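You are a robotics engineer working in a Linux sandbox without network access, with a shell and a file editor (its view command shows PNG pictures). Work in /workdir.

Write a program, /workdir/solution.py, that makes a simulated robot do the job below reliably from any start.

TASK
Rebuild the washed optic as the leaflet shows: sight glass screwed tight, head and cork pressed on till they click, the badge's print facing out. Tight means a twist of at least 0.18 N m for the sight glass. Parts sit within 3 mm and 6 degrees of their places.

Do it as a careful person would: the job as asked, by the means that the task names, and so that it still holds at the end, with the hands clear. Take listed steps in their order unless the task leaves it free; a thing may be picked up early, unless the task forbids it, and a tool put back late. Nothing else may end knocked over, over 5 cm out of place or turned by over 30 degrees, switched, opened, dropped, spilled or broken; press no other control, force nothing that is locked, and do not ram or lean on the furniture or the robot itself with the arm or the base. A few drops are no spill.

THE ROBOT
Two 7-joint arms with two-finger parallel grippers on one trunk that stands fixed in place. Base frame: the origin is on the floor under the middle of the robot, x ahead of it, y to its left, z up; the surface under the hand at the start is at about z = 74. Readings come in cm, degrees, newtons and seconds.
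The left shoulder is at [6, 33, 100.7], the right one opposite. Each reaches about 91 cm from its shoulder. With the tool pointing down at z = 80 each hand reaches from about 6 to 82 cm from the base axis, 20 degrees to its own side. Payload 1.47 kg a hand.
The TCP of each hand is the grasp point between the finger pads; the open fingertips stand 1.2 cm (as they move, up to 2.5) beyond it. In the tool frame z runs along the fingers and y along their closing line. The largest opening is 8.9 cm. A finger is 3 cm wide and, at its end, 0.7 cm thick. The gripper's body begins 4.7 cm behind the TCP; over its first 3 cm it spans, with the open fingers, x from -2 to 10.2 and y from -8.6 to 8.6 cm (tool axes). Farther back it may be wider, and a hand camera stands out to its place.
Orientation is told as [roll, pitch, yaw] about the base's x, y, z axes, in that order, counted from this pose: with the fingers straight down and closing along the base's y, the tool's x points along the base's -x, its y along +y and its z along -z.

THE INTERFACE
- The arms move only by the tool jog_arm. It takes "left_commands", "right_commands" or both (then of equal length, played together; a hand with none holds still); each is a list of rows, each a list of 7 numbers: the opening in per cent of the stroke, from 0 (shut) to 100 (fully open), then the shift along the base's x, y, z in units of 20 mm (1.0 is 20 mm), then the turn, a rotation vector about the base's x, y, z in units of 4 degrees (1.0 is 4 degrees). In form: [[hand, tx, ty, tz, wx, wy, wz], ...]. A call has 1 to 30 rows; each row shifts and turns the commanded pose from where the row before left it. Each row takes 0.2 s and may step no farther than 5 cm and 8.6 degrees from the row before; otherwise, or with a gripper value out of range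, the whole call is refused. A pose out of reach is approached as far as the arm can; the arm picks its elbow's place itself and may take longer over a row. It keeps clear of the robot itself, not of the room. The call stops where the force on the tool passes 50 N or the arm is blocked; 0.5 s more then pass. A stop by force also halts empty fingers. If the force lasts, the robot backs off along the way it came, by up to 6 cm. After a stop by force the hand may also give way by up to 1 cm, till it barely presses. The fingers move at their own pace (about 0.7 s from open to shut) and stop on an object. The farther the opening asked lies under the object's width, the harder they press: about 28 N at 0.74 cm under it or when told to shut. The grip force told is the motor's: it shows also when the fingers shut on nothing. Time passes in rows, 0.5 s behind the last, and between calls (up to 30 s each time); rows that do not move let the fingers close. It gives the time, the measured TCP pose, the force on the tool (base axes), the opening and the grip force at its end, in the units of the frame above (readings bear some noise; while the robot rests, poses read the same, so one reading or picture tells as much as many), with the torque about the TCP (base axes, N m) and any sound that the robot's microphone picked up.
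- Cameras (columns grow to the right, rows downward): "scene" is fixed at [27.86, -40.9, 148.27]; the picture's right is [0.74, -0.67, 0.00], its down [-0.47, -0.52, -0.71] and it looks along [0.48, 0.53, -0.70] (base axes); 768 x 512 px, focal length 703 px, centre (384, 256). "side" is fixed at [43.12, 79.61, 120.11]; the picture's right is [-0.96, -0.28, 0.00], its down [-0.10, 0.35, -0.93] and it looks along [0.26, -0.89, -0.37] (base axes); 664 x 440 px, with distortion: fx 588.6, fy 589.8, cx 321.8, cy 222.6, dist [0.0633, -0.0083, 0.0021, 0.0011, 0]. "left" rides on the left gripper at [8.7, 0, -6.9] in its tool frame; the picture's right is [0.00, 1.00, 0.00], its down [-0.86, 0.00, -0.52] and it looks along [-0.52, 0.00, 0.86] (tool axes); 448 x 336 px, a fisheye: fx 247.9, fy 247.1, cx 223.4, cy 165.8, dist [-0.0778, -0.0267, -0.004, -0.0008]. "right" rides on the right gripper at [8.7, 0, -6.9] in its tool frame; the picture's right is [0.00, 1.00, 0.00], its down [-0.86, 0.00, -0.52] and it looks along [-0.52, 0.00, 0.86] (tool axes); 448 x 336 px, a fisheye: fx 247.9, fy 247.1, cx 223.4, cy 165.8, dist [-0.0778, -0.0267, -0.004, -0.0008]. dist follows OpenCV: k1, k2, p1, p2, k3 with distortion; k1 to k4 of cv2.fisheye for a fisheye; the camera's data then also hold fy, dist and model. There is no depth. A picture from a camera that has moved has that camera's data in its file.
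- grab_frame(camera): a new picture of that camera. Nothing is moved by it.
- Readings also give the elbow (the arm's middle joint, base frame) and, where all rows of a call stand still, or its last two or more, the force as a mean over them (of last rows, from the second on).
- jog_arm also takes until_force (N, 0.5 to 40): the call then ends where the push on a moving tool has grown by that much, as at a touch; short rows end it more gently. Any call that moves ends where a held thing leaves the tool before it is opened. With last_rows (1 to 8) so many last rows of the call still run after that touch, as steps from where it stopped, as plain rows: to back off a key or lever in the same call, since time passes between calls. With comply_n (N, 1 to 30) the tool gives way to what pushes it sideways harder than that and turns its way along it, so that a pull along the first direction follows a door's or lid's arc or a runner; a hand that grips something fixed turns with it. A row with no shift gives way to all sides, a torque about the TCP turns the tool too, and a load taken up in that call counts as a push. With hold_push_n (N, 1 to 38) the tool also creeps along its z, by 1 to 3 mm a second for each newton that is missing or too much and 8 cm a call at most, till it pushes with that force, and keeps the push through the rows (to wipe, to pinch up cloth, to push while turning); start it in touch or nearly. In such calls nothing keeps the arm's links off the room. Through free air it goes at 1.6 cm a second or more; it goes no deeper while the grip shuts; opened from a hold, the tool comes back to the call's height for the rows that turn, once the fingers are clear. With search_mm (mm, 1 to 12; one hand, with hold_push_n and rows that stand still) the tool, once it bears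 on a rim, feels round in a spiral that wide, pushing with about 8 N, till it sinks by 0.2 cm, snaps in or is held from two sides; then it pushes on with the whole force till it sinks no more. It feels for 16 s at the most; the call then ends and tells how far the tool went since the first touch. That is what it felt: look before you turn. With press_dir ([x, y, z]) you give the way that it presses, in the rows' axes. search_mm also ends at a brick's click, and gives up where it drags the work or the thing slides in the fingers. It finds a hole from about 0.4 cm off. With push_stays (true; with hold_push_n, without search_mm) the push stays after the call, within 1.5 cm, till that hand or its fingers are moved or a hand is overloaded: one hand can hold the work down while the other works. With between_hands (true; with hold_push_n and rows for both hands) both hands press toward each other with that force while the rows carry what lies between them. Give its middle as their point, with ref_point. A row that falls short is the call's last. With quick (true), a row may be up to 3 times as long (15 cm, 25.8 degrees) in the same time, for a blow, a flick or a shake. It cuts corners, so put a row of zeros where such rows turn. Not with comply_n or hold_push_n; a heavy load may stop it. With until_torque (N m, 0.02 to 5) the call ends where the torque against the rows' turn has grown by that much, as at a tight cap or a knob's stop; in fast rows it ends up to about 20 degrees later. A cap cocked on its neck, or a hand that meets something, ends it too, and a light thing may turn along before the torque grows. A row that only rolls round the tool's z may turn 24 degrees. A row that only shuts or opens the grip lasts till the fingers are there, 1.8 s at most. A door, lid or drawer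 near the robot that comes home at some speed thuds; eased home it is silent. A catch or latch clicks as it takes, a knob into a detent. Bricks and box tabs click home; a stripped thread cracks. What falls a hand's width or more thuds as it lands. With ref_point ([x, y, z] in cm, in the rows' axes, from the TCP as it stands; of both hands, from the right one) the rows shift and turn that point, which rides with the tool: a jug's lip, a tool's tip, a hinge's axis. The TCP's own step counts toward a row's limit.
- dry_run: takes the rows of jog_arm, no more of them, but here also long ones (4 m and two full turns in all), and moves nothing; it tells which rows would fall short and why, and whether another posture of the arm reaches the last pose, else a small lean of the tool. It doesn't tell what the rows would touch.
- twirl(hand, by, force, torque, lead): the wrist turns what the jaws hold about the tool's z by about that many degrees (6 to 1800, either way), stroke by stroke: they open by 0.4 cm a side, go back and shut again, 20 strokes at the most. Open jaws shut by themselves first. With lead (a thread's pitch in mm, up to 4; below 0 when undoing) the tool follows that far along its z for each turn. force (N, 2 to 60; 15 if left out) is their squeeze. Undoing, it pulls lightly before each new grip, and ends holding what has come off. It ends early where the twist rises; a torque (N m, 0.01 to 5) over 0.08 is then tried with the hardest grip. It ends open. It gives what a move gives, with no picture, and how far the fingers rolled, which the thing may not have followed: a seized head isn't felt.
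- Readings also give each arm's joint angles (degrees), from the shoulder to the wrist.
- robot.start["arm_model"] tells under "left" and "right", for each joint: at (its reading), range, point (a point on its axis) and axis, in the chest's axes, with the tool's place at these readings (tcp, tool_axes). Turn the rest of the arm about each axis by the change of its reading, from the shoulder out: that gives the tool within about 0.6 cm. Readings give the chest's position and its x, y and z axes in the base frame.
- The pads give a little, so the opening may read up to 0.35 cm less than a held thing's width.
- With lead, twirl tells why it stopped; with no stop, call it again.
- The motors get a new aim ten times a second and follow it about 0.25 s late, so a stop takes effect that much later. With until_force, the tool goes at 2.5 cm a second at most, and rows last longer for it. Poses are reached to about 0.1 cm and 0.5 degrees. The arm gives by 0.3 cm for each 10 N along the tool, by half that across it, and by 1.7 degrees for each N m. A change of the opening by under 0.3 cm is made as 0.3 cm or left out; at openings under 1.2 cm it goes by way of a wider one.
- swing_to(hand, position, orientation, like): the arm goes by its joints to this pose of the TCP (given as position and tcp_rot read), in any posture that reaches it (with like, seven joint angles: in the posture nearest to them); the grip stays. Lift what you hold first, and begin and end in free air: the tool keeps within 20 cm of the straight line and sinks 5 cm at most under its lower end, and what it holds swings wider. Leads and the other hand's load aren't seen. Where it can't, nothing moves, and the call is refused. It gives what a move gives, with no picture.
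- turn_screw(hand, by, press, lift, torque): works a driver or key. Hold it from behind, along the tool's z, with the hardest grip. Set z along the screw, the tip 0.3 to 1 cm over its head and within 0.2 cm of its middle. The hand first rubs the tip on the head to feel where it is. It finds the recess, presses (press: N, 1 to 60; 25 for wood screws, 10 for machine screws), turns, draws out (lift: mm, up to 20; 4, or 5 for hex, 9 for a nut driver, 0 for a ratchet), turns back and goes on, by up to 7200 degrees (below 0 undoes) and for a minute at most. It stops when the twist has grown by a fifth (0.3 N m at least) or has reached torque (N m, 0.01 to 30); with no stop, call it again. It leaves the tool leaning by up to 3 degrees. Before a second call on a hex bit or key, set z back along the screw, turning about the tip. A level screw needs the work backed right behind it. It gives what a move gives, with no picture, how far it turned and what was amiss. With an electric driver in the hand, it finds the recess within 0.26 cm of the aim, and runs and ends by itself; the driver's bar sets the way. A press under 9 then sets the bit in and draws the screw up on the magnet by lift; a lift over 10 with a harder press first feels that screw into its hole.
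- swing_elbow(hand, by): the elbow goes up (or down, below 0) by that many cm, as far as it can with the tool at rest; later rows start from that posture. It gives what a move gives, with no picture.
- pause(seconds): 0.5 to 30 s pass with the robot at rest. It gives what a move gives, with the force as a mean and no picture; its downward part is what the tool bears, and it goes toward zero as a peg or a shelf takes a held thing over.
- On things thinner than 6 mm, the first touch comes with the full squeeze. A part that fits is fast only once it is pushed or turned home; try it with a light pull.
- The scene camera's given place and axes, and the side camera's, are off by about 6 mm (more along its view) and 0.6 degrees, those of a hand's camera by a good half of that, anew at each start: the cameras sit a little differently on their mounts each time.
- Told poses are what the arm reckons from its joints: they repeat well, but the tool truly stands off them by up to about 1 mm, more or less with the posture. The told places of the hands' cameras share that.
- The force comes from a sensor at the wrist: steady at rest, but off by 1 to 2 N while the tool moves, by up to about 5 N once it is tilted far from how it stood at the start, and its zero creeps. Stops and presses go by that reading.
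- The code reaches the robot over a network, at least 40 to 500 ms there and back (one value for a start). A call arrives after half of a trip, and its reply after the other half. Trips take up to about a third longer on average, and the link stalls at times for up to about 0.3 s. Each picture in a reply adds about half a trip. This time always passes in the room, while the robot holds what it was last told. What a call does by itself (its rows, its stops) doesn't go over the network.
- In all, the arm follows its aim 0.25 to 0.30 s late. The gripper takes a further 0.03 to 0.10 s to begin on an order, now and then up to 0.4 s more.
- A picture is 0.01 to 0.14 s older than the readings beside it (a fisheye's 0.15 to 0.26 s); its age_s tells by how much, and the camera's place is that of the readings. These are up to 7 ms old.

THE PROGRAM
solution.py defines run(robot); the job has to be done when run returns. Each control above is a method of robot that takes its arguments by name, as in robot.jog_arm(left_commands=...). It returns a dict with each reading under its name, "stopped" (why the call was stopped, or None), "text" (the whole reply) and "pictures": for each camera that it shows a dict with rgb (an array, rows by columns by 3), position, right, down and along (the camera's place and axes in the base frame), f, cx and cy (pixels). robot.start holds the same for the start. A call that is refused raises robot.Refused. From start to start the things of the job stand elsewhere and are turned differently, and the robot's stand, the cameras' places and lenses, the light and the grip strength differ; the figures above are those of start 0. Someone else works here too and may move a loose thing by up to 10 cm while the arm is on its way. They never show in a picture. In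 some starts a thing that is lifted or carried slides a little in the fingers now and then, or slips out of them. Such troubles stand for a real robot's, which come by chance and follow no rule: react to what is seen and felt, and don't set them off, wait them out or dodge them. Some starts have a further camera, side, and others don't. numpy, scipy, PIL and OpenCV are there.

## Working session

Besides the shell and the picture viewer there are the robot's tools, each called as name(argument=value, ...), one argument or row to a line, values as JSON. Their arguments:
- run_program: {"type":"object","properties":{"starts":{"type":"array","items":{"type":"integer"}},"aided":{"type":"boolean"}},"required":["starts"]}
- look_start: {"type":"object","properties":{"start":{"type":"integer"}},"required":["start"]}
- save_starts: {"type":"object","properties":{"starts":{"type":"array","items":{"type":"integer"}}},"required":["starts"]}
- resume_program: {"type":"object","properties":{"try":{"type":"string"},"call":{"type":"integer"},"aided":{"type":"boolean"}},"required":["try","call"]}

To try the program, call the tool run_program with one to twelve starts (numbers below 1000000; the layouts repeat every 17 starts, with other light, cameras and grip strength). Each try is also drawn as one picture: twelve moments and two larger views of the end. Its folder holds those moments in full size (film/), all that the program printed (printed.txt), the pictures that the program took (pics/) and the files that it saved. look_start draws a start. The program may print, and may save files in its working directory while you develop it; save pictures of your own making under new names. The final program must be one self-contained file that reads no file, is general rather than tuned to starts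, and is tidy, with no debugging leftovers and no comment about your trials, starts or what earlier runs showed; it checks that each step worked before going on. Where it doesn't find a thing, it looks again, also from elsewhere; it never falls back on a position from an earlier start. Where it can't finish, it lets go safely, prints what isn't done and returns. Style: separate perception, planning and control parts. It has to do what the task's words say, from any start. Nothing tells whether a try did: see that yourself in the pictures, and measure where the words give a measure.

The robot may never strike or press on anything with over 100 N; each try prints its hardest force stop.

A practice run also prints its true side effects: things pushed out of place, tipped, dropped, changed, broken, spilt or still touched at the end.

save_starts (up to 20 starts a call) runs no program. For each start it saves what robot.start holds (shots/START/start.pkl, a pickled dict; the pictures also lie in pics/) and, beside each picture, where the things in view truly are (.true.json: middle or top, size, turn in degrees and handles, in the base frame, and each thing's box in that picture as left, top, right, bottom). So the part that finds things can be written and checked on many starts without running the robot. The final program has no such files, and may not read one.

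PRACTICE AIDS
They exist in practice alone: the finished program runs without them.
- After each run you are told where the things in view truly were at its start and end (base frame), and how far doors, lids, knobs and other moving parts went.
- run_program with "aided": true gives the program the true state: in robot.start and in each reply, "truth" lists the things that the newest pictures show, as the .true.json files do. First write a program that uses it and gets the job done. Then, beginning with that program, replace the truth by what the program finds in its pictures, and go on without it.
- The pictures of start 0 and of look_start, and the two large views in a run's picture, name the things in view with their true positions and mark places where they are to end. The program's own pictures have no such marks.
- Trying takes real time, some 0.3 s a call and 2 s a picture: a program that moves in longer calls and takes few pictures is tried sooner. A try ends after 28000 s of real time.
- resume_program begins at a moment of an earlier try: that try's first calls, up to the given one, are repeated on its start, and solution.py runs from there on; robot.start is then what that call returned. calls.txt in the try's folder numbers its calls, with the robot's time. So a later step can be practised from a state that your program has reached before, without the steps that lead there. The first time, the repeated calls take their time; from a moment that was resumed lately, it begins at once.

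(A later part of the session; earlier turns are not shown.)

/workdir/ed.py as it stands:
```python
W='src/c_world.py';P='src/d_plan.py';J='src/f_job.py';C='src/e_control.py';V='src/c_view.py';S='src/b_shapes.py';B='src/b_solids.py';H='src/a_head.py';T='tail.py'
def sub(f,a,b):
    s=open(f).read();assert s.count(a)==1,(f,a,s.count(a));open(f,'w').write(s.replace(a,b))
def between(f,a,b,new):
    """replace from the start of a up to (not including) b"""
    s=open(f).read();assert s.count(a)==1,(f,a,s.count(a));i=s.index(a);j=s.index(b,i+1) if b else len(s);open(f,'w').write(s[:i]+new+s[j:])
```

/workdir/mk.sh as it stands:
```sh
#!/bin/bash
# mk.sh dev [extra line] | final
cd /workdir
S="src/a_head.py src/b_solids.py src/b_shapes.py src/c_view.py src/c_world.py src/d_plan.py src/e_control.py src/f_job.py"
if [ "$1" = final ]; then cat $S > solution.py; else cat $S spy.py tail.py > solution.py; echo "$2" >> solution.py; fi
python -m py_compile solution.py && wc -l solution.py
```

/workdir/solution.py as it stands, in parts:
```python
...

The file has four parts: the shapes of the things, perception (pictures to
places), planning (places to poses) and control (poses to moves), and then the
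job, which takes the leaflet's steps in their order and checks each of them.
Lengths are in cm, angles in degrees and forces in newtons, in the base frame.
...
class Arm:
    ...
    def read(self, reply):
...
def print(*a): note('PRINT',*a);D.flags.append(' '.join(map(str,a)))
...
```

```bash
cd /workdir && ./mk.sh final && awk 'length>120{print FILENAME": "FNR": "length}' solution.py; (python -m pyflakes solution.py || true; python -m pycodestyle --max-line-length=120 solution.py || true) 2>&1 | head -30
python - <<'E'
import ast,re,collections
s=open('/workdir/solution.py').read()
t=ast.parse(s)
names=collections.Counter(re.findall(r'[A-Za-z_][A-Za-z_0-9]*',s))
defs=set()
for n in ast.walk(t):
    if isinstance(n,(ast.FunctionDef,ast.ClassDef)): defs.add(n.name)
    if isinstance(n,ast.Name) and isinstance(n.ctx,ast.Store): defs.add(n.id)
    if isinstance(n,ast.Attribute) and isinstance(n.ctx,ast.Store): defs.add(n.attr)
    if isinstance(n,ast.alias): defs.add(n.asname or n.name)
    if isinstance(n,ast.arg): defs.add(n.arg)
print('used once:',[d for d in defs if names[d]<2])
for p in re.findall(r'"([a-z ]+)": \(',s):
    if s.count('"%s"'%p)<2: print('paint unused',p)
print([m.start() for m in re.finditer(r'\n\n\n\n',s)])
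L=s.split('\n')
for i,l in enumerate(L):
    if l.startswith('# ---') and not L[i-1].startswith('#'): print(i,repr(L[i-3:i]))
    if re.match(r'(def|class|@)',l) and not L[i-1].startswith('@') and (L[i-1] or L[i-2]): print('blank',i,l)
E
grep -n "open(\|truth\|pickle\|print(\|start [0-9]" solution.py; sed -n 100,125p src/b_shapes.py
```

```text
1817 solution.py
python3.13: No module named pyflakes
python3.13: No module named pycodestyle
used once: ['run']
[7567, 30212, 64222]
66 ['    return across / max(size, 1e-9) * np.degrees(np.arctan2(size, axis[2]))', '', '']
blank 70 @dataclass(frozen=True)
364 ['            Box((-2.0, 2.0), (-max(6.0, half + 4.2), max(6.0, half + 4.2)), (-7.7, -4.7), "finger", "finger"),', '            Box((-4.0, 4.0), (-6.0, 6.0), (-22.0, -7.7), "finger", "finger"))', '']
876 ['    def ring_in_cup(self, views):', '        return locate(views, self.seat(RING), [self.stand], "grey", (0.2, 0.2, 0.3, 10.0, 10.0, 0.0))[1]', '']
1172 ['        self.odds *= 1.0 - 0.95 / (1.0 + (miss / self.play).max(axis=-1) ** 6)', '        self.depths.append(self.funnel * np.linalg.norm(miss, axis=-1).clip(max=0.3) - landed[2])', '']
blank 1176 class Arm:
1313 ['', '', '']
1776:                print(f"Once more: {mishap}.")
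1810:        print("The optic is rebuilt.")
1813:        print(f"Stopped: {trouble}. Not fitted: {missing}.")
1817:        print(f"The hand is not clear: {trouble}.")
    seat: tuple         # of its foot on the stand
    mouth: float        # how high on the stand its foot first meets what it goes into
    hold: float         # how high above its foot the TCP takes it
    gap: float          # the opening that clears it
    squeeze: float      # the opening asked to hold it
    width: float        # the opening read while it is held
    loose_like: float   # the least likeness in a close picture where it is loose
    seated_like: float  # and where it is seated
    nest: tuple = None  # of its foot on the tray, if it is kept there
    fallen: Fallen = None  # if it can fall over


RING = Part("sealing ring", RING_SHAPE, seat=(0.0, 0.0, FLOOR + 0.05), mouth=RIM, nest=(0.0, 0.0, POST_TOP),
            hold=2.5, gap=4.6, squeeze=1.6, width=1.9, loose_like=0.62, seated_like=0.6)
SPINDLE = Part("valve spindle", SPINDLE_SHAPE, seat=(0.0, 0.0, 4.3), mouth=FLOOR, nest=(5.8, -5.8, 0.5),
               hold=8.1, gap=2.5, squeeze=0.0, width=0.6, loose_like=0.5, seated_like=0.45, fallen=FALLEN_SPINDLE)
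SPRING = Part("spring", SPRING_SHAPE, seat=(0.0, 0.0, 8.0), mouth=11.9, nest=(0.0, -5.8, TRAY_TOP),
              hold=4.0, gap=2.5, squeeze=0.6, width=1.2, loose_like=0.3, seated_like=0.23, fallen=FALLEN_SPRING)
GLASS = Part("sight glass", GLASS_SHAPE, seat=(0.0, 0.0, 8.0), mouth=RIM,
             hold=4.6, gap=5.5, squeeze=2.8, width=3.55, loose_like=0.38, seated_like=0.15, fallen=FALLEN_GLASS)
HEAD = Part("head", HEAD_SHAPE, seat=(0.0, 0.0, 11.5), mouth=12.2,
            hold=4.7, gap=3.0, squeeze=0.0, width=1.15, loose_like=0.42, seated_like=0.33)
CORK = Part("cork", CORK_SHAPE, seat=(0.0, 0.0, 13.2), mouth=15.9,
            hold=3.4, gap=3.6, squeeze=1.0, width=2.0, loose_like=0.6, seated_like=0.2, fallen=FALLEN_CORK)
BADGE = Part("badge", BADGE_SHAPE, seat=(SLOT_X, 0.0, SLOT_FLOOR), mouth=SLOT_TOP, nest=(5.8, -0.2, 0.5),
             hold=4.5, gap=5.0, squeeze=2.8, width=3.6, loose_like=0.55, seated_like=0.48, fallen=FALLEN_BADGE)
```

```bash
cd /workdir && cat > join.py <<'E'
import re,sys
fs="a_head b_solids b_shapes c_view c_world d_plan e_control f_job".split()
s="\n\n\n".join(open(f"/workdir/src/{f}.py").read().strip("\n") for f in fs)+"\n"
s=re.sub(r"(# -{20,}\n)\n(?=class |@|def )",r"\1\n\n",s)
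sys.stdout.write(s)
E
cat > mk.sh <<'E'
#!/bin/bash
# mk.sh dev [extra line] | final
cd /workdir
python join.py > solution.py
if [ "$1" != final ]; then cat spy.py tail.py >> solution.py; echo "$2" >> solution.py; fi
python -m py_compile solution.py && wc -l solution.py
E
python - <<'E'
from ed import *
sub(H,'''The file has four parts: the shapes of the things, perception (pictures to
places), planning (places to poses) and control (poses to moves), and then the
job, which takes the leaflet's steps in their order and checks each of them.''','''The file has five parts: the shapes of the things, perception (pictures to
places), planning (places to poses), control (poses to moves) and the job,
which takes the leaflet's steps in their order and checks each of them.''')
E
./mk.sh final; head -20 solution.py; grep -c "" solution.py; python - <<'E'
import re
s=open('/workdir/solution.py').read()
print([m.start() for m in re.finditer(r'\n\n\n\n',s)], [l for l in s.split('\n') if l!=l.rstrip()])
E
cp solution.py final_v1.py
```

```text
1819 solution.py
"""Rebuild the spirit optic on its stand as the leaflet shows.

The file has five parts: the shapes of the things, perception (pictures to
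places), planning (places to poses), control (poses to moves) and the job,
which takes the leaflet's steps in their order and checks each of them.
Lengths are in cm, angles in degrees and forces in newtons, in the base frame.
"""
from contextlib import suppress
from copy import copy
from dataclasses import dataclass, field, replace
from itertools import combinations, product

import cv2
import numpy as np
from scipy import ndimage
from scipy.spatial import cKDTree
from scipy.spatial.transform import Rotation

UP = np.array([0.0, 0.0, 1.0])

1819
[] []
```

run_program(
  starts=[68,69,70,71,72,73,74,75,76,77],
  aided=false,
)

```text
start 68: the program ran to its end; ended at 1008 s after 475 calls; force stops 0; side effects: none; picture: runs/061_start68/film.png
truly, at the start (base frame, cm): sealing ring middle [63.5, 26.2, 77.2], turned 91.0 degrees; valve spindle middle [69.5, 20.0, 78.3], turned 90.0 degrees; coil spring middle [63.7, 20.0, 77.7], turned 90.0 degrees; measure badge middle [69.5, 25.6, 76.2], turned -90.0 degrees; sight glass middle [65.2, -12.3, 76.1], turned -94.0 degrees; optic head middle [73.6, 8.0, 76.2], turned -17.0 degrees; cork sleeve middle [80.1, 3.7, 75.2], turned 122.0 degrees; tasting glass middle [58.0, -20.5, 77.5], turned 90.0 degrees; tasting glass middle [66.8, -20.5, 77.5], turned 90.0 degrees; thumb nut middle [62.0, 55.0, 91.2], turned -90.0 degrees; tasting glass middle [75.6, -20.5, 77.5], turned 90.0 degrees; red miniature middle [75.5, -29.0, 79.3], turned -90.0 degrees
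truly, at the end (base frame, cm): sealing ring middle [61.4, 8.0, 81.8], turned -23.0 degrees; valve spindle middle [61.5, 8.0, 82.1], turned 86.0 degrees; coil spring middle [61.5, 8.0, 83.5], turned 86.0 degrees; measure badge middle [56.9, 8.0, 81.7], turned -90.0 degrees; sight glass middle [61.5, 8.0, 84.1], turned 19.0 degrees; optic head middle [61.5, 8.0, 87.7], turned -27.0 degrees; cork sleeve middle [61.5, 8.0, 88.5], turned 144.0 degrees; thumb nut middle [62.0, 55.0, 91.2], turned -90.0 degrees; top cover middle [62.0, 60.0, 90.5], turned -90.0 degrees; thumb nut middle [62.0, 65.0, 91.2], turned -90.0 degrees; steel barrel middle [62.0, 60.0, 83.7], turned -90.0 degrees; piston middle [62.0, 60.0, 87.6], turned -90.0 degrees
Once more: the fingers have missed the sight glass.
Once more: the sight glass is not where it was.
The optic is rebuilt.

start 69: the program ran to its end; ended at 687 s after 365 calls; force stops 0; side effects: none; picture: runs/061_start69/film.png
truly, at the start (base frame, cm): sealing ring middle [64.2, 19.6, 77.1], turned 115.0 degrees; valve spindle middle [69.5, 15.0, 78.3], turned 90.0 degrees; coil spring middle [63.7, 15.0, 77.7], turned 90.0 degrees; measure badge middle [69.5, 20.6, 76.2], turned -90.0 degrees; sight glass middle [53.0, 0.8, 76.1], turned 68.0 degrees; optic head middle [73.2, 5.1, 76.2], turned 42.0 degrees; cork sleeve middle [58.4, -5.8, 75.2], turned 101.0 degrees; thumb nut middle [62.0, 50.0, 91.2], turned -90.0 degrees; tasting glass middle [58.0, -25.5, 77.5], turned 90.0 degrees; top cover middle [62.0, 55.0, 90.5], turned -90.0 degrees
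truly, at the end (base frame, cm): sealing ring middle [61.5, 3.1, 81.8], turned 11.0 degrees; valve spindle middle [61.5, 3.0, 82.1], turned 86.0 degrees; coil spring middle [61.5, 3.0, 83.5], turned 90.0 degrees; measure badge middle [56.9, 3.0, 81.7], turned -90.0 degrees; sight glass middle [61.5, 3.0, 84.1], turned 53.0 degrees; optic head middle [61.5, 3.0, 87.7], turned 35.0 degrees; cork sleeve middle [61.5, 3.0, 88.4], turned 18.0 degrees; thumb nut middle [62.0, 50.0, 91.2], turned -90.0 degrees; thumb nut middle [62.0, 60.0, 91.2], turned -90.0 degrees; top cover middle [62.0, 55.0, 90.5], turned -90.0 degrees; steel barrel middle [62.0, 55.0, 83.7], turned -90.0 degrees; piston middle [62.0, 55.0, 87.6], turned -90.0 degrees
Once more: the fingers have missed the head.
Once more: the head has been moved.
The optic is rebuilt.

start 70: the program ran to its end; ended at 642 s after 306 calls; force stops 0; side effects: none; picture: runs/061_start70/film.png
truly, at the start (base frame, cm): sealing ring middle [59.3, 20.7, 77.2], turned 83.0 degrees; valve spindle middle [64.5, 15.0, 78.3], turned 90.0 degrees; coil spring middle [58.7, 15.0, 77.7], turned 90.0 degrees; measure badge middle [64.5, 20.6, 76.2], turned -90.0 degrees; sight glass middle [47.0, -1.8, 76.1], turned -75.0 degrees; optic head middle [59.3, -10.9, 76.2], turned -157.0 degrees; cork sleeve middle [58.6, -5.2, 75.2], turned 92.0 degrees; thumb nut middle [57.0, 50.0, 91.2], turned -90.0 degrees; tasting glass middle [53.0, -25.5, 77.5], turned 90.0 degrees; top cover middle [57.0, 55.0, 90.5], turned -90.0 degrees; tasting glass middle [61.8, -25.5, 77.5], turned 90.0 degrees; steel barrel middle [57.0, 55.0, 83.7], turned -90.0 degrees
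truly, at the end (base frame, cm): sealing ring middle [56.4, 3.0, 81.8], turned -95.0 degrees; valve spindle middle [56.5, 3.0, 82.1], turned 84.0 degrees; coil spring middle [56.5, 3.0, 83.5], turned 90.0 degrees; measure badge middle [51.9, 3.0, 81.7], turned -91.0 degrees; sight glass middle [56.5, 3.0, 84.1], turned -103.0 degrees; optic head middle [56.5, 3.0, 87.7], turned 107.0 degrees; cork sleeve middle [56.5, 3.0, 88.4], turned 7.0 degrees; thumb nut middle [57.0, 50.0, 91.2], turned -90.0 degrees; thumb nut middle [57.0, 60.0, 91.2], turned -90.0 degrees; top cover middle [57.0, 55.0, 90.5], turned -90.0 degrees; steel barrel middle [57.0, 55.0, 83.7], turned -90.0 degrees; piston middle [57.0, 55.0, 87.6], turned -90.0 degrees; valve cage middle [57.0, 55.0, 78.7], turned -90.0 degrees; flight board middle [56.0, -50.0, 75.1], turned -90.0 degrees
The optic is rebuilt.

start 71: the program ran to its end; ended at 694 s after 366 calls; force stops 0; side effects: none; picture: runs/061_start71/film.png
truly, at the start (base frame, cm): sealing ring middle [68.7, 20.8, 77.2], turned 90.0 degrees; valve spindle middle [74.5, 15.0, 78.3], turned 90.0 degrees; coil spring middle [68.7, 15.0, 77.7], turned 90.0 degrees; measure badge middle [74.5, 20.6, 76.2], turned -90.0 degrees; sight glass middle [60.4, -4.8, 76.1], turned 44.0 degrees; optic head middle [78.2, -1.1, 76.2], turned -165.0 degrees; cork sleeve middle [66.5, -13.8, 75.2], turned -28.0 degrees; thumb nut middle [67.0, 60.0, 91.2], turned -90.0 degrees; top cover middle [67.0, 55.0, 90.5], turned -90.0 degrees; thumb nut middle [67.0, 50.0, 91.2], turned -90.0 degrees; steel barrel middle [67.0, 55.0, 83.7], turned -90.0 degrees; piston middle [67.0, 55.0, 87.6], turned -90.0 degrees; tasting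 glass middle [63.0, -25.5, 77.5], turned 90.0 degrees
truly, at the end (base frame, cm): sealing ring middle [66.5, 3.0, 81.8], turned 81.0 degrees; valve spindle middle [66.5, 3.0, 82.1], turned 76.0 degrees; coil spring middle [66.5, 3.0, 83.5], turned 90.0 degrees; measure badge middle [61.9, 2.9, 81.7], turned -90.0 degrees; sight glass middle [66.5, 3.0, 84.1], turned -17.0 degrees; optic head middle [66.5, 3.0, 87.7], turned 22.0 degrees; cork sleeve middle [66.5, 3.0, 88.4], turned -37.0 degrees; thumb nut middle [67.0, 50.0, 91.2], turned -90.0 degrees; thumb nut middle [67.0, 60.0, 91.2], turned -90.0 degrees; top cover middle [67.0, 55.0, 90.5], turned -90.0 degrees
The optic is rebuilt.

start 72: the program ran to its end; ended at 696 s after 351 calls; force stops 0; side effects: none; picture: runs/061_start72/film.png
truly, at the start (base frame, cm): sealing ring middle [63.7, 10.8, 77.2], turned 90.0 degrees; valve spindle middle [69.5, 5.0, 78.3], turned 90.0 degrees; coil spring middle [63.7, 5.0, 77.7], turned 90.0 degrees; measure badge middle [69.5, 10.6, 76.2], turned -90.0 degrees; sight glass middle [54.3, -14.2, 76.1], turned 51.0 degrees; optic head middle [66.7, 17.8, 76.2], turned -55.0 degrees; cork sleeve middle [78.8, 1.0, 75.2], turned 121.0 degrees; thumb nut middle [62.0, 40.0, 91.2], turned -90.0 degrees; top cover middle [62.0, 45.0, 90.5], turned -90.0 degrees; thumb nut middle [62.0, 50.0, 91.2], turned -90.0 degrees; tasting glass middle [58.0, -35.5, 77.5], turned 90.0 degrees; steel barrel middle [62.0, 45.0, 83.7], turned -90.0 degrees; piston middle [62.0, 45.0, 87.6], turned -90.0 degrees; valve cage middle [62.0, 45.0, 78.7], turned -90.0 degrees; tasting glass middle [66.8, -35.5, 77.5], turned 90.0 degrees; scrap tray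 middle [76.5, 26.0, 75.3], turned -90.0 degrees
truly, at the end (base frame, cm): sealing ring middle [61.5, -6.9, 81.8], turned 91.0 degrees; valve spindle middle [61.5, -7.0, 82.1], turned 90.0 degrees; coil spring middle [61.5, -7.0, 83.5], turned 90.0 degrees; measure badge middle [56.9, -7.0, 81.7], turned -90.0 degrees; sight glass middle [61.5, -7.0, 84.1], turned 4.0 degrees; optic head middle [61.5, -7.0, 87.7], turned -58.0 degrees; cork sleeve middle [61.5, -7.0, 88.4], turned 130.0 degrees; thumb nut middle [62.0, 50.0, 91.2], turned -90.0 degrees; top cover middle [62.0, 45.0, 90.5], turned -90.0 degrees; thumb nut middle [62.0, 40.0, 91.2], turned -90.0 degrees; steel barrel middle [62.0, 45.0, 83.7], turned -90.0 degrees; piston middle [62.0, 45.0, 87.6], turned -90.0 degrees
Once more: the fingers have missed the head.
Once more: the head has been moved.
The optic is rebuilt.

start 73: the program ran to its end; ended at 571 s after 277 calls; force stops 0; side effects: none; picture: runs/061_start73/film.png
truly, at the start (base frame, cm): sealing ring middle [60.7, 21.1, 77.0], turned 96.0 degrees; valve spindle middle [64.5, 15.0, 78.3], turned 90.0 degrees; coil spring middle [58.7, 15.0, 77.7], turned 90.0 degrees; measure badge middle [64.5, 20.6, 76.2], turned -90.0 degrees; sight glass middle [45.6, 3.5, 76.1], turned 42.0 degrees; optic head middle [47.4, -7.4, 76.2], turned -39.0 degrees; cork sleeve middle [55.9, -10.7, 75.2], turned 59.0 degrees; thumb nut middle [57.0, 50.0, 91.2], turned -90.0 degrees; top cover middle [57.0, 55.0, 90.5], turned -90.0 degrees; tasting glass middle [53.0, -25.5, 77.5], turned 90.0 degrees; steel barrel middle [57.0, 55.0, 83.7], turned -90.0 degrees; thumb nut middle [57.0, 60.0, 91.2], turned -90.0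 degrees; piston middle [57.0, 55.0, 87.6], turned -90.0 degrees; tasting glass middle [61.8, -25.5, 77.5], turned 90.0 degrees
truly, at the end (base frame, cm): sealing ring middle [56.5, 3.1, 81.8], turned 93.0 degrees; valve spindle middle [56.5, 3.0, 82.1], turned 90.0 degrees; coil spring middle [56.5, 3.0, 83.5], turned 90.0 degrees; measure badge middle [51.9, 3.0, 81.7], turned -90.0 degrees; sight glass middle [56.5, 3.0, 84.1], turned 40.0 degrees; optic head middle [56.5, 3.0, 87.7], turned -39.0 degrees; cork sleeve middle [56.5, 3.0, 88.4], turned 59.0 degrees; thumb nut middle [57.0, 50.0, 91.2], turned -90.0 degrees; thumb nut middle [57.0, 60.0, 91.2], turned -90.0 degrees; top cover middle [57.0, 55.0, 90.5], turned -90.0 degrees; steel barrel middle [57.0, 55.0, 83.7], turned -90.0 degrees; piston middle [57.0, 55.0, 87.6], turned -90.0 degrees; valve cage middle [57.0, 55.0, 78.7], turned -90.0 degrees; flight board middle [56.0, -50.0, 75.1], turned -90.0 degrees
The optic is rebuilt.

start 74: the program ran to its end; ended at 793 s after 362 calls; force stops 0; side effects: none; picture: runs/061_start74/film.png
truly, at the start (base frame, cm): sealing ring middle [62.9, 25.4, 77.1], turned 97.0 degrees; valve spindle middle [69.5, 20.0, 78.3], turned 90.0 degrees; coil spring middle [63.7, 20.0, 77.7], turned 90.0 degrees; measure badge middle [69.5, 25.6, 76.2], turned -90.0 degrees; sight glass middle [50.4, 11.3, 76.1], turned -24.0 degrees; optic head middle [76.8, 28.2, 76.2], turned 33.0 degrees; cork sleeve middle [75.5, -0.5, 75.2], turned 165.0 degrees; tasting glass middle [58.0, -20.5, 77.5], turned 90.0 degrees; tasting glass middle [66.8, -20.5, 77.5], turned 90.0 degrees; thumb nut middle [62.0, 55.0, 91.2], turned -90.0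 degrees; tasting glass middle [75.6, -20.5, 77.5], turned 90.0 degrees; red miniature middle [75.5, -29.0, 79.3], turned -90.0 degrees; top cover middle [62.0, 60.0, 90.5], turned -90.0 degrees
truly, at the end (base frame, cm): sealing ring middle [61.4, 8.0, 81.8], turned 76.0 degrees; valve spindle middle [61.5, 8.0, 82.1], turned 85.0 degrees; coil spring middle [61.5, 8.0, 83.5], turned 87.0 degrees; measure badge middle [56.9, 8.0, 81.7], turned -90.0 degrees; sight glass middle [61.5, 8.0, 84.1], turned -22.0 degrees; optic head middle [61.5, 8.0, 87.7], turned -55.0 degrees; cork sleeve middle [61.5, 8.0, 88.4], turned -177.0 degrees; thumb nut middle [62.0, 55.0, 91.2], turned -90.0 degrees; top cover middle [62.0, 60.0, 90.5], turned -90.0 degrees; steel barrel middle [62.0, 60.0, 83.7], turned -90.0 degrees
The optic is rebuilt.

start 75: the program ran to its end; ended at 861 s after 395 calls; force stops 0; side effects: none; picture: runs/061_start75/film.png
truly, at the start (base frame, cm): sealing ring middle [64.2, 20.4, 77.2], turned 108.0 degrees; valve spindle middle [69.5, 15.0, 78.3], turned 90.0 degrees; coil spring middle [63.7, 15.0, 77.7], turned 90.0 degrees; measure badge middle [69.5, 20.6, 76.2], turned -90.0 degrees; sight glass middle [77.2, -1.9, 76.1], turned -85.0 degrees; optic head middle [66.6, -9.4, 76.2], turned 30.0 degrees; cork sleeve middle [67.1, -19.3, 75.2], turned 6.0 degrees; thumb nut middle [62.0, 60.0, 91.2], turned -90.0 degrees; top cover middle [62.0, 55.0, 90.5], turned -90.0 degrees; thumb nut middle [62.0, 50.0, 91.2], turned -90.0 degrees; steel barrel middle [62.0, 55.0, 83.7], turned -90.0 degrees; piston middle [62.0, 55.0, 87.6], turned -90.0 degrees; valve cage middle [62.0, 55.0, 78.7], turned -90.0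 degrees; tasting glass middle [58.0, -25.5, 77.5], turned 90.0 degrees
truly, at the end (base frame, cm): sealing ring middle [61.5, 3.0, 81.8], turned 154.0 degrees; valve spindle middle [61.5, 3.0, 82.1], turned 90.0 degrees; coil spring middle [61.5, 3.0, 83.5], turned 90.0 degrees; measure badge middle [56.9, 3.0, 81.7], turned -90.0 degrees; sight glass middle [61.5, 3.0, 84.1], turned -91.0 degrees; optic head middle [61.5, 3.0, 87.7], turned 30.0 degrees; cork sleeve middle [61.5, 3.0, 88.4], turned 100.0 degrees; thumb nut middle [62.0, 50.0, 91.2], turned -90.0 degrees; thumb nut middle [62.0, 60.0, 91.2], turned -90.0 degrees; top cover middle [62.0, 55.0, 90.5], turned -90.0 degrees; steel barrel middle [62.0, 55.0, 83.7], turned -90.0 degrees; piston middle [62.0, 55.0, 87.6], turned -90.0 degrees
The optic is rebuilt.

start 76: the program ran to its end; ended at 721 s after 385 calls; force stops 0; side effects: none; picture: runs/061_start76/film.png
truly, at the start (base frame, cm): sealing ring middle [58.7, 6.8, 77.1], turned 79.0 degrees; valve spindle middle [64.5, 0.0, 78.3], turned 90.0 degrees; coil spring middle [58.7, 0.0, 77.7], turned 90.0 degrees; measure badge middle [64.5, 5.6, 76.2], turned -90.0 degrees; sight glass middle [67.8, -5.4, 76.1], turned 64.0 degrees; optic head middle [68.1, -15.6, 76.2], turned 18.0 degrees; cork sleeve middle [51.0, -3.4, 75.2], turned 94.0 degrees; thumb nut middle [57.0, 35.0, 91.2], turned -90.0 degrees; tasting glass middle [53.0, -40.5, 77.5], turned 90.0 degrees; top cover middle [57.0, 40.0, 90.5], turned -90.0 degrees; tasting glass middle [61.8, -40.5, 77.5], turned 90.0 degrees; thumb nut middle [57.0, 45.0, 91.2], turned -90.0 degrees; steel barrel middle [57.0, 40.0, 83.7], turned -90.0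 degrees; piston middle [57.0, 40.0, 87.6], turned -90.0 degrees
truly, at the end (base frame, cm): sealing ring middle [56.4, -11.9, 81.8], turned -52.0 degrees; valve spindle middle [56.5, -12.0, 82.1], turned 101.0 degrees; coil spring middle [56.5, -12.0, 83.5], turned 104.0 degrees; measure badge middle [51.9, -12.0, 81.7], turned -90.0 degrees; sight glass middle [56.5, -12.0, 84.1], turned 95.0 degrees; optic head middle [56.5, -12.0, 87.7], turned 104.0 degrees; cork sleeve middle [56.5, -12.0, 88.5], turned 144.0 degrees; thumb nut middle [57.0, 45.0, 91.2], turned -90.0 degrees; top cover middle [57.0, 40.0, 90.5], turned -90.0 degrees; thumb nut middle [57.0, 35.0, 91.2], turned -90.0 degrees; steel barrel middle [57.0, 40.0, 83.7], turned -90.0 degrees; piston middle [57.0, 40.0, 87.6], turned -90.0 degrees; tasting glass middle [53.0, -40.5, 77.5], turned 90.0 degrees; valve cage middle [57.0, 40.0, 78.7], turned -90.0 degrees
Once more: a part has left the fingers.
The optic is rebuilt.

start 77: the program ran to its end; ended at 705 s after 387 calls; force stops 0; side effects: none; picture: runs/061_start77/film.png
truly, at the start (base frame, cm): sealing ring middle [64.9, 15.9, 77.1], turned 90.0 degrees; valve spindle middle [69.5, 10.0, 78.3], turned 90.0 degrees; coil spring middle [63.7, 10.0, 77.7], turned 90.0 degrees; measure badge middle [69.5, 15.6, 76.2], turned -90.0 degrees; sight glass middle [69.6, -15.4, 76.1], turned 99.0 degrees; optic head middle [72.6, -22.2, 76.2], turned -75.0 degrees; cork sleeve middle [53.1, -18.2, 75.2], turned -71.0 degrees; tasting glass middle [58.0, -30.5, 77.5], turned 90.0 degrees; thumb nut middle [62.0, 45.0, 91.2], turned -90.0 degrees; tasting glass middle [66.8, -30.5, 77.5], turned 90.0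 degrees; top cover middle [62.0, 50.0, 90.5], turned -90.0 degrees
truly, at the end (base frame, cm): sealing ring middle [61.5, -1.9, 81.8], turned 99.0 degrees; valve spindle middle [61.5, -2.0, 82.1], turned 90.0 degrees; coil spring middle [61.4, -1.9, 83.5], turned 90.0 degrees; measure badge middle [56.9, -1.9, 81.7], turned -90.0 degrees; sight glass middle [61.5, -2.0, 84.1], turned -171.0 degrees; optic head middle [61.5, -2.0, 87.7], turned -11.0 degrees; cork sleeve middle [61.5, -2.0, 88.4], turned -72.0 degrees; thumb nut middle [62.0, 55.0, 91.2], turned -90.0 degrees; top cover middle [62.0, 50.0, 90.5], turned -90.0 degrees; thumb nut middle [62.0, 45.0, 91.2], turned -90.0 degrees; steel barrel middle [62.0, 50.0, 83.7], turned -90.0 degrees; piston middle [62.0, 50.0, 87.6], turned -90.0 degrees
Once more: the fingers have missed the sight glass.
Once more: the sight glass has been moved.
The optic is rebuilt.
```

```bash
cd /workdir && ls runs/061_start76; head -3 runs/061_start76/calls.txt | cut -c1-300; for s in 68 69 70 71 72 73 74 75 76 77; do echo == $s; grep -n -i "twirl" runs/061_start$s/calls.txt | cut -c1-330; grep -c -i "click\|snap" runs/061_start$s/calls.txt; grep -i "thud\|crack\|left the tool" runs/061_start$s/calls.txt | cut -c1-250; done
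```

```text
calls.txt
film
film.png
pics
printed.txt
solution.py
1 3.0 s swing_to
2 5.4 s swing_to
3 8.5 s jog_arm
== 68
281:281 630.8 s twirl
282:282 654.0 s twirl
0
== 69
162:162 338.5 s twirl
163:163 361.7 s twirl
0
== 70
167:167 379.1 s twirl
168:168 402.5 s twirl
0
== 71
164:164 342.3 s twirl
165:165 365.4 s twirl
0
== 72
158:158 356.3 s twirl
159:159 379.1 s twirl
0
== 73
159:159 354.3 s twirl
160:160 377.2 s twirl
0
== 74
163:163 397.3 s twirl
164:164 420.8 s twirl
0
== 75
197:197 463.8 s twirl
198:198 486.9 s twirl
0
== 76
245:245 491.5 s twirl
0
== 77
222:222 427.6 s twirl
223:223 450.2 s twirl
0
```

View /workdir/runs/061_start76/film.png

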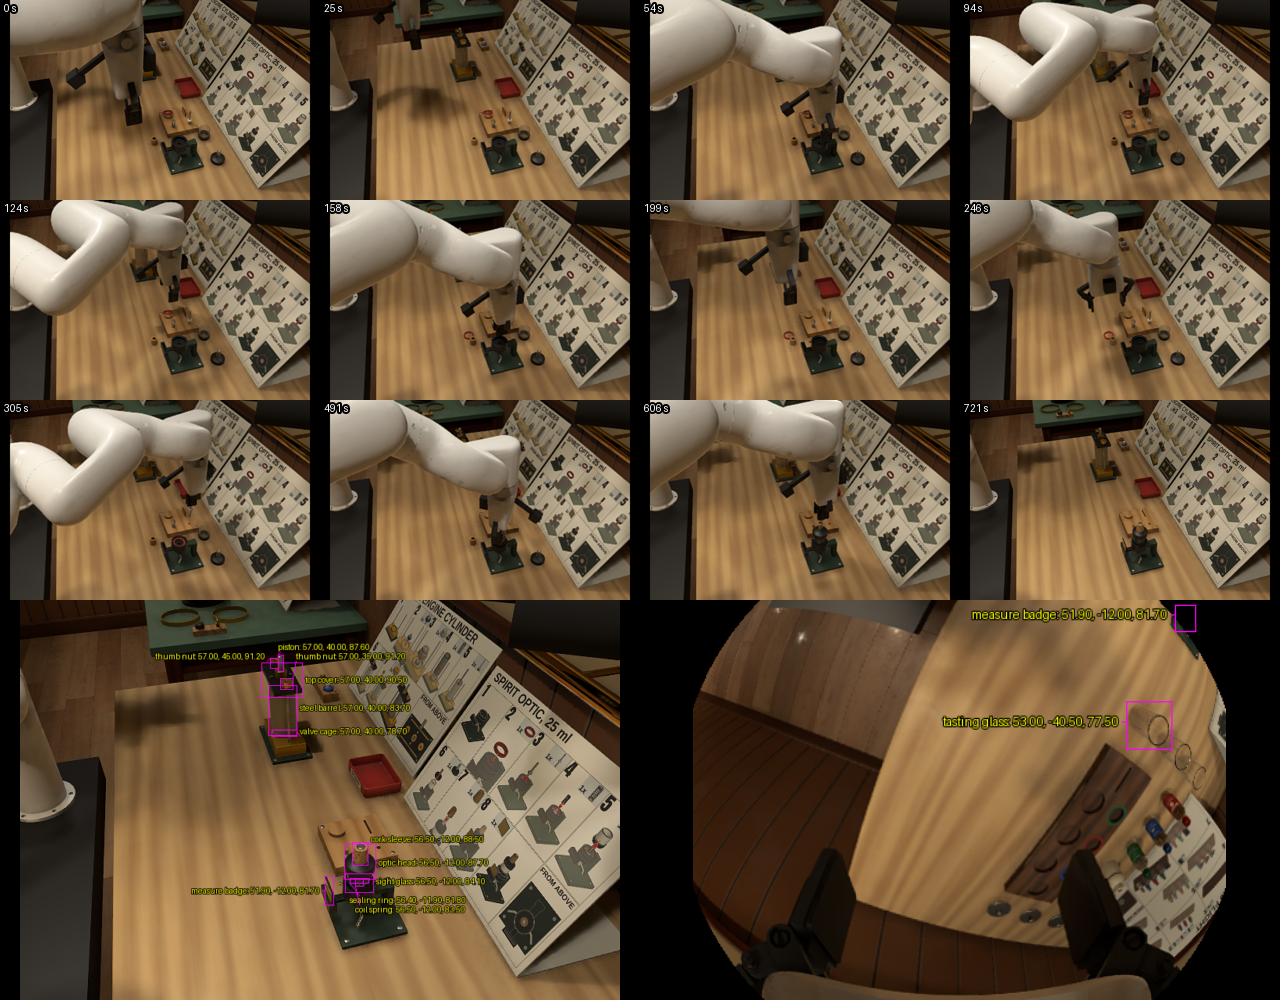

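```bash
cd /workdir && cat spy.py tail.py lg.sh | head -120; grep -i -h "heard\|torque asked" runs/060_start6[3-5]/printed.txt | cut -c1-260 | head -20
```

```text
import pickle as _pk, builtins as _bi, traceback as _tb
class Spy:
    """dev only: logs every call"""
    def __init__(s,r):
        s._r=r;s.start=r.start;s.Refused=r.Refused;s.f=open('calls.log','w');s.k=0;s.t=0
    def note(s,*a): s.f.write('# '+' '.join(map(str,a))+'\n');s.f.flush()
    def __getattr__(s,name):
        def call(**k):
            s.k+=1
            d=getattr(s._r,name)(**k);side=k.get('hand') or ('right' if 'right_commands' in k else 'left')
            a={x:y for x,y in k.items() if not x.endswith('commands')}
            rows=k.get(side+'_commands')
            if rows: a=f"{len(rows)}r g{rows[-1][0]*.089:.2f} d{np.round(np.sum(rows,0)[1:4]*2,2).tolist()} t{np.round(np.sum(rows,0)[4:]*4,1).tolist()} {a or ''}"
            ex=[l[:110] for l in d['text'].split('\n') if not l.startswith(('left','right','chest','time','truth'))]
            ex=[l[:22] if 'changed by as much' in l else l for l in ex]
            o=''
            if side+'_position' in d: s.t=d['time_s'];o=f"{d[side+'_position']} {d[side+'_tcp_rot']} F{d[side+'_force']} w{d[side+'_width']} g{d[side+'_grasp_force']}"
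            s.f.write(f"{s.k} {s.t:.0f}s {side[0]} {name[:4]} {a} -> {o} {ex if ex and name!='grab_frame' else ''}\n".replace(', ',','));s.f.flush()
            return d
        return call

# ---- dev only
import pickle,traceback,builtins,time
np.set_printoptions(precision=2,suppress=True)
NM={RING:'sealing ring',SPINDLE:'valve spindle',SPRING:'coil spring',GLASS:'sight glass',HEAD:'optic head',CORK:'cork sleeve',BADGE:'measure badge'}
HH={RING:.25,SPINDLE:3.8,SPRING:1.5,GLASS:2.1,HEAD:2.2,CORK:1.2,BADGE:1.7}
class D: n=0;T={};last={};tag='survey';rob=None;job=None;log=open('log.txt','w');stop=None;flags=[]
def note(*a):
    D.rob.note(*a);D.log.write(f'{D.rob.t:.0f} '+' '.join(map(str,a))+'\n');D.log.flush()
def print(*a): note('PRINT',*a);D.flags.append(' '.join(map(str,a)))
def _up(d):
    t=d.get('truth') or []
    if isinstance(t,dict):t=t['things']
    D.last={x['name']:x for x in t};D.T.update(D.last)
def _snap(self,tag):
    d=self.robot.grab_frame(camera=self.side);_up(d);p=d['pictures'][self.side];self.lens=self.lens or Lens(p)
    pickle.dump(dict(pic=p,p=self.position,R=self.pose.matrix,w=self.width,truth=d.get('truth'),tag=tag,cam=self.side,mount=self.lens.mount),open(f'l{D.n:03d}_{tag}.pkl','wb'));D.n+=1
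    return p
def _look(self):
    import sys
    f=sys._getframe(1);names=[]
    while f and len(names)<3:names.append(f.f_code.co_name);f=f.f_back
    nm=[n for n in names if n not in('look_about','w')][0]
    return View(_snap(self,D.tag+'_'+nm),self.lens,self.pose,self.width)
Arm.look=_look
def err(part,body):
    t=D.T.get(NM[part])
    if t and body: return (body.to_base([0,0,HH[part]])-t['centre'],'tilt',t['tilt'],round(body.lean,1))
    return (body and body.position,)
def wrap(cls,name,after=None,before=None):
    f=getattr(cls,name)
    def w(*a,**k):
        if before:before(*a,**k)
        r=f(*a,**k)
        if after:after(r,*a,**k)
        return r
    setattr(cls,name,w)
def inhand(j,part,tag):
    if not D.T:return
    arm=j.at_work;_snap(arm,D.tag+'_'+tag);t=D.last.get(NM[part])
    if not t:note('  inhand',tag,'not seen');return
    o=arm.pose.to_tool(t['centre'])-j.hold.to_tool(HH[part]*UP);big=np.abs(o).max()>.3 and part is not RING
    note('  inhand',tag,o,'tilt',t['tilt'],'w',arm.width,'g',arm.grip_force,'SLID' if big else '')
    if big:D.flags.append(f'SLID {part.name} {o}')
def _fit(j,p,s):
    if D.stop is p: raise Trouble('dev stop')
    D.tag=p.name.split()[-1];note('STEP',p.name)
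wrap(Job,'fit',before=_fit)
wrap(Scene,'spot',lambda r,s,v,p,l,reach:note('  spot',reach,*err(p,r),r and round(likeness(v,r,s.fixtures(),s.ground(r.position)),2)))
wrap(Scene,'spot_ring',lambda r,s,v,reach:note('  ring',reach,*err(RING,r),r and round(likeness(v,r,s.fixtures(),s.ground(r.position)),2)))
wrap(Scene,'spot_fallen',lambda r,s,v,p,pl:note('  fallen',pl[:2],[(round(a,2),round(bearing(b.axis)),round(b.lean)) for a,b in r],*err(p,best_of(r,0))))
wrap(Scene,'changed_places',lambda r,s,v,p:note('  changed',*[x[:2].round() for x in r[:5]],'true',D.T.get(NM[p],{}).get('centre')))
wrap(Scene,'ring_in_cup',lambda r,s,v:(note('  incup',*err(RING,r)),r.lean>5 and D.flags.append(f'ring lean {r.lean:.0f}')))
def _prep(r,j):
    s=j.scene;t=D.T.get('coil spring');C=np.array(t['centre'])-[2.2,12,3.7] if t else 0
    note('stand',s.stand.position,'err',s.stand.position-C,round(s.stand.yaw,2),'tray',round(s.tray.yaw,2),j.builder.side,'mount',j.builder.lens.mount)
wrap(Job,'prepare',_prep)
wrap(Job,'take',lambda r,j,a,p:(note('  took',a.side,'yaw',round(j.hold.yaw),'lean',round(np.linalg.norm(j.hold.tilt)),j.hold.position),inhand(j,p,'lift')))
wrap(Job,'over_seat',lambda r,j,ab:inhand(j,j.held,'over'))
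wrap(Aim,'blocked',lambda r,a,o,l:(note('  blocked',o[:2],l),D.flags.append('tap'+D.tag)))
wrap(Scene,'read_tray',lambda r,s,v:note('  nests',*[err(p,s.loose[p])[0] for p in (SPINDLE,SPRING,BADGE)]))
wrap(Job,'start_thread',lambda r,j:(note('  thread',r,j.builder.width,round(j.builder.pose.yaw)),inhand(j,GLASS,'cross')))
wrap(Arm,'press',lambda r,a,h:note('  press',r,a.position[2]))
wrap(Arm,'search',lambda r,a,h:(note('  search',a.position[2]),D.flags.append('search')))
wrap(Job,'touch_top',lambda r,j,p,o:note('  top',p.name[-5:],round(r,2)))
wrap(Arm,'twirl',lambda r,a,*x:note('  twirl',r,a.position[2],a.stopped))
def _seen(r,j,p):
    t=D.last.get(NM[p]);note('  seated',r,D.like,t and (np.array(t['centre'])-j.scene.seat(p).to_base([0,0,HH[p]]),t['tilt']))
wrap(Job,'seen_seated',_seen)
_lk=likeness
def likeness(*a,**k):
    r=_lk(*a,**k);D.like=round(r,2);return r
_run=run
def run(robot):
    D.rob=Spy(robot);_up(robot.start)
    try:_run(D.rob)
    except Exception as e: note(traceback.format_exc());D.flags.append(repr(e))
    builtins.print(f'{D.rob.t:.0f}s taps',{f[3:]:D.flags.count(f) for f in D.flags if f[:3]=='tap'},[f for f in D.flags if f[:3]!='tap'])
#!/bin/bash
# lg.sh run start... : compact log
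r=$1; shift
for s in "$@"; do echo "== $s"; grep -v "STEP\|seated True\|inhand lift\|twirl False" runs/${r}_start$s/log.txt | sed 's/tilt \([0-9]*\) 0.0/t\1/; s/  */ /g; s/the twist at the wrist rose to the //; s/Once more: //' | cut -c1-200 | awk '{$1="";print}' | tr '\n' '|' ; echo; done
```

```bash
cd /workdir && ./mk.sh dev
```

```text
1918 solution.py
```

run_program(
  starts=[68,76],
  aided=false,
)

```text
start 68: the program ran to its end; ended at 835 s after 390 calls; force stops 0; side effects: none; picture: runs/062_start68/film.png
truly, at the start (base frame, cm): sealing ring middle [63.5, 26.2, 77.2], turned 91.0 degrees; valve spindle middle [69.5, 20.0, 78.3], turned 90.0 degrees; coil spring middle [63.7, 20.0, 77.7], turned 90.0 degrees; measure badge middle [69.5, 25.6, 76.2], turned -90.0 degrees; sight glass middle [65.2, -12.3, 76.1], turned -94.0 degrees; optic head middle [73.6, 8.0, 76.2], turned -17.0 degrees; cork sleeve middle [80.1, 3.7, 75.2], turned 122.0 degrees; tasting glass middle [58.0, -20.5, 77.5], turned 90.0 degrees; tasting glass middle [66.8, -20.5, 77.5], turned 90.0 degrees; thumb nut middle [62.0, 55.0, 91.2], turned -90.0 degrees; tasting glass middle [75.6, -20.5, 77.5], turned 90.0 degrees; red miniature middle [75.5, -29.0, 79.3], turned -90.0 degrees
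truly, at the end (base frame, cm): sealing ring middle [61.6, 7.9, 81.8], turned -16.0 degrees; valve spindle middle [61.5, 8.0, 82.1], turned 85.0 degrees; coil spring middle [61.6, 7.9, 83.5], turned 87.0 degrees; measure badge middle [56.9, 7.9, 81.7], turned -90.0 degrees; sight glass middle [61.5, 8.0, 84.1], turned -15.0 degrees; optic head middle [61.5, 8.0, 87.7], turned -57.0 degrees; cork sleeve middle [61.5, 8.0, 88.5], turned 108.0 degrees; thumb nut middle [62.0, 55.0, 91.2], turned -90.0 degrees; top cover middle [62.0, 60.0, 90.5], turned -90.0 degrees; thumb nut middle [62.0, 65.0, 91.2], turned -90.0 degrees; steel barrel middle [62.0, 60.0, 83.7], turned -90.0 degrees; piston middle [62.0, 60.0, 87.6], turned -90.0 degrees
834s taps {'cork': 2, 'badge': 3} ['search', 'The optic is rebuilt.']

start 76: the program ran to its end; ended at 624 s after 321 calls; force stops 0; side effects: none; picture: runs/062_start76/film.png
truly, at the start (base frame, cm): sealing ring middle [58.7, 6.8, 77.1], turned 79.0 degrees; valve spindle middle [64.5, 0.0, 78.3], turned 90.0 degrees; coil spring middle [58.7, 0.0, 77.7], turned 90.0 degrees; measure badge middle [64.5, 5.6, 76.2], turned -90.0 degrees; sight glass middle [67.8, -5.4, 76.1], turned 64.0 degrees; optic head middle [68.1, -15.6, 76.2], turned 18.0 degrees; cork sleeve middle [51.0, -3.4, 75.2], turned 94.0 degrees; thumb nut middle [57.0, 35.0, 91.2], turned -90.0 degrees; tasting glass middle [53.0, -40.5, 77.5], turned 90.0 degrees; top cover middle [57.0, 40.0, 90.5], turned -90.0 degrees; tasting glass middle [61.8, -40.5, 77.5], turned 90.0 degrees; thumb nut middle [57.0, 45.0, 91.2], turned -90.0 degrees; steel barrel middle [57.0, 40.0, 83.7], turned -90.0 degrees; piston middle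 [57.0, 40.0, 87.6], turned -90.0 degrees
truly, at the end (base frame, cm): sealing ring middle [56.5, -12.0, 81.8], turned 171.0 degrees; valve spindle middle [56.5, -12.0, 82.1], turned 90.0 degrees; coil spring middle [56.5, -12.0, 83.5], turned 90.0 degrees; measure badge middle [51.9, -11.9, 81.7], turned -90.0 degrees; sight glass middle [56.5, -12.0, 84.1], turned 96.0 degrees; optic head middle [56.5, -12.0, 87.7], turned 108.0 degrees; cork sleeve middle [56.5, -12.0, 88.4], turned -172.0 degrees; thumb nut middle [57.0, 45.0, 91.2], turned -90.0 degrees; top cover middle [57.0, 40.0, 90.5], turned -90.0 degrees; thumb nut middle [57.0, 35.0, 91.2], turned -90.0 degrees; steel barrel middle [57.0, 40.0, 83.7], turned -90.0 degrees; piston middle [57.0, 40.0, 87.6], turned -90.0 degrees; tasting glass middle [53.0, -40.5, 77.5], turned 90.0 degrees; valve cage middle [57.0, 40.0, 78.7], turned -90.0 degrees
624s taps {'badge': 3} ['search', 'The optic is rebuilt.']
```

```bash
cd /workdir && for s in 68 76; do echo == $s; grep -i "heard\|twirl\|# STEP\|press\| top " runs/062_start$s/calls.log | cut -c1-230; done; echo; for d in runs/05[0-9]_* runs/060_*; do [ -f $d/log.txt ] && awk -v d=$d '/STEP cork/{c=1} /STEP badge/{c=0} c&&/press|seated/{printf "%s | ", $0; n=1} END{if(n)print d}' $d/log.txt; done | sed 's/  */ /g' | cut -c1-220 | tail -20
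```

```text
== 68
# STEP sealing ring
# STEP valve spindle
# STEP spring
# STEP sight glass
#   twirl False 86.69 None
#   twirl True 86.67 the twist at the wrist rose to the torque asked for
#   top glass 0.02
# STEP head
254 574s l jog_ 4r g0.00 d[-0.07,0.07,-0.4] t[0.1,-0.3,0.0]  -> [61.4,8.04,90.21] [-0.2,-0.7,0.0] F[2.1,-0.5,14.0] w1.12 g28.4 ['heard: snap']
#   press True 90.2
#   top head 0.03
# STEP cork
329 713s l jog_ 4r g1.00 d[-0.05,0.02,-0.4] t[-0.1,0.1,0.0]  -> [61.51,8.02,89.64] [0.0,0.0,0.4] F[-1.6,0.7,34.9] w2.07 g27.8 ['heard: snap']
333 720s l jog_ 4r g1.00 d[0.18,-0.14,0.6] t[-0.1,-0.6,0.0]  -> [61.55,8.01,89.66] [0.2,0.8,0.1] F[-1.6,0.6,14.1] w2.07 g28.1 ['heard: pop']
#   press True 89.82
#   top head -0.01
# STEP badge
== 76
# STEP sealing ring
# STEP valve spindle
# STEP spring
# STEP sight glass
#   twirl True 86.71 the twist at the wrist rose to the torque asked for
#   top glass 0.02
# STEP head
205 436s r jog_ 4r g0.00 d[-0.07,-0.04,-0.4] t[-0.3,0.2,0.0]  -> [56.43,-11.96,90.12] [0.1,-0.1,0.3] F[3.2,1.4,20.7] w1.15 g27.4 ['heard: snap']
#   press True 90.12
#   top head 0.01
# STEP cork
#   press False 89.76
#   top cork 0.15
269 542s r jog_ 4r g1.40 d[-0.12,-0.05,-0.4] t[-0.0,0.0,0.0]  -> [56.59,-11.94,92.09] [-0.2,-0.3,-0.1] F[-2.7,-0.7,30.3] w1.48 g1.5 ['heard: snap']
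#   press True 92.14
#   top head 0.01
# STEP badge

1028 press True 90.54 | 1040 seated True 0.57 (array([-0.03, -0.02, -0.03]), 0) | runs/051_start11
772 press True 90.64 | 783 seated True 0.58 (array([ 0.02, -0.11, 0.05]), 0) | runs/051_start2
741 press True 90.64 | 753 seated True 0.61 (array([-0.02, -0.02, -0.03]), 0) | runs/051_start5
784 press True 90.6 | 795 seated True 0.59 (array([0.04, 0.03, 0.01]), 0) | runs/060_start63
741 press True 90.73 | 752 seated True 0.62 (array([-0.11, -0.1 , -0.09]), 0) | runs/060_start64
715 press True 90.42 | 728 seated True 0.56 (array([ 0.01, -0.07, 0.17]), 0) | runs/060_start65
652 press True 90.61 | 664 seated True 0.6 (array([ 0.03, -0.01, -0.03]), 0) | runs/060_start66
699 press True 90.62 | 711 seated True 0.58 (array([-0.03, -0.03, 0.01]), 0) | runs/060_start67
495 press True 90.64 | 506 seated True 0.58 (array([ 0.05, 0.03, -0.02]), 0) | runs/060_start8
```

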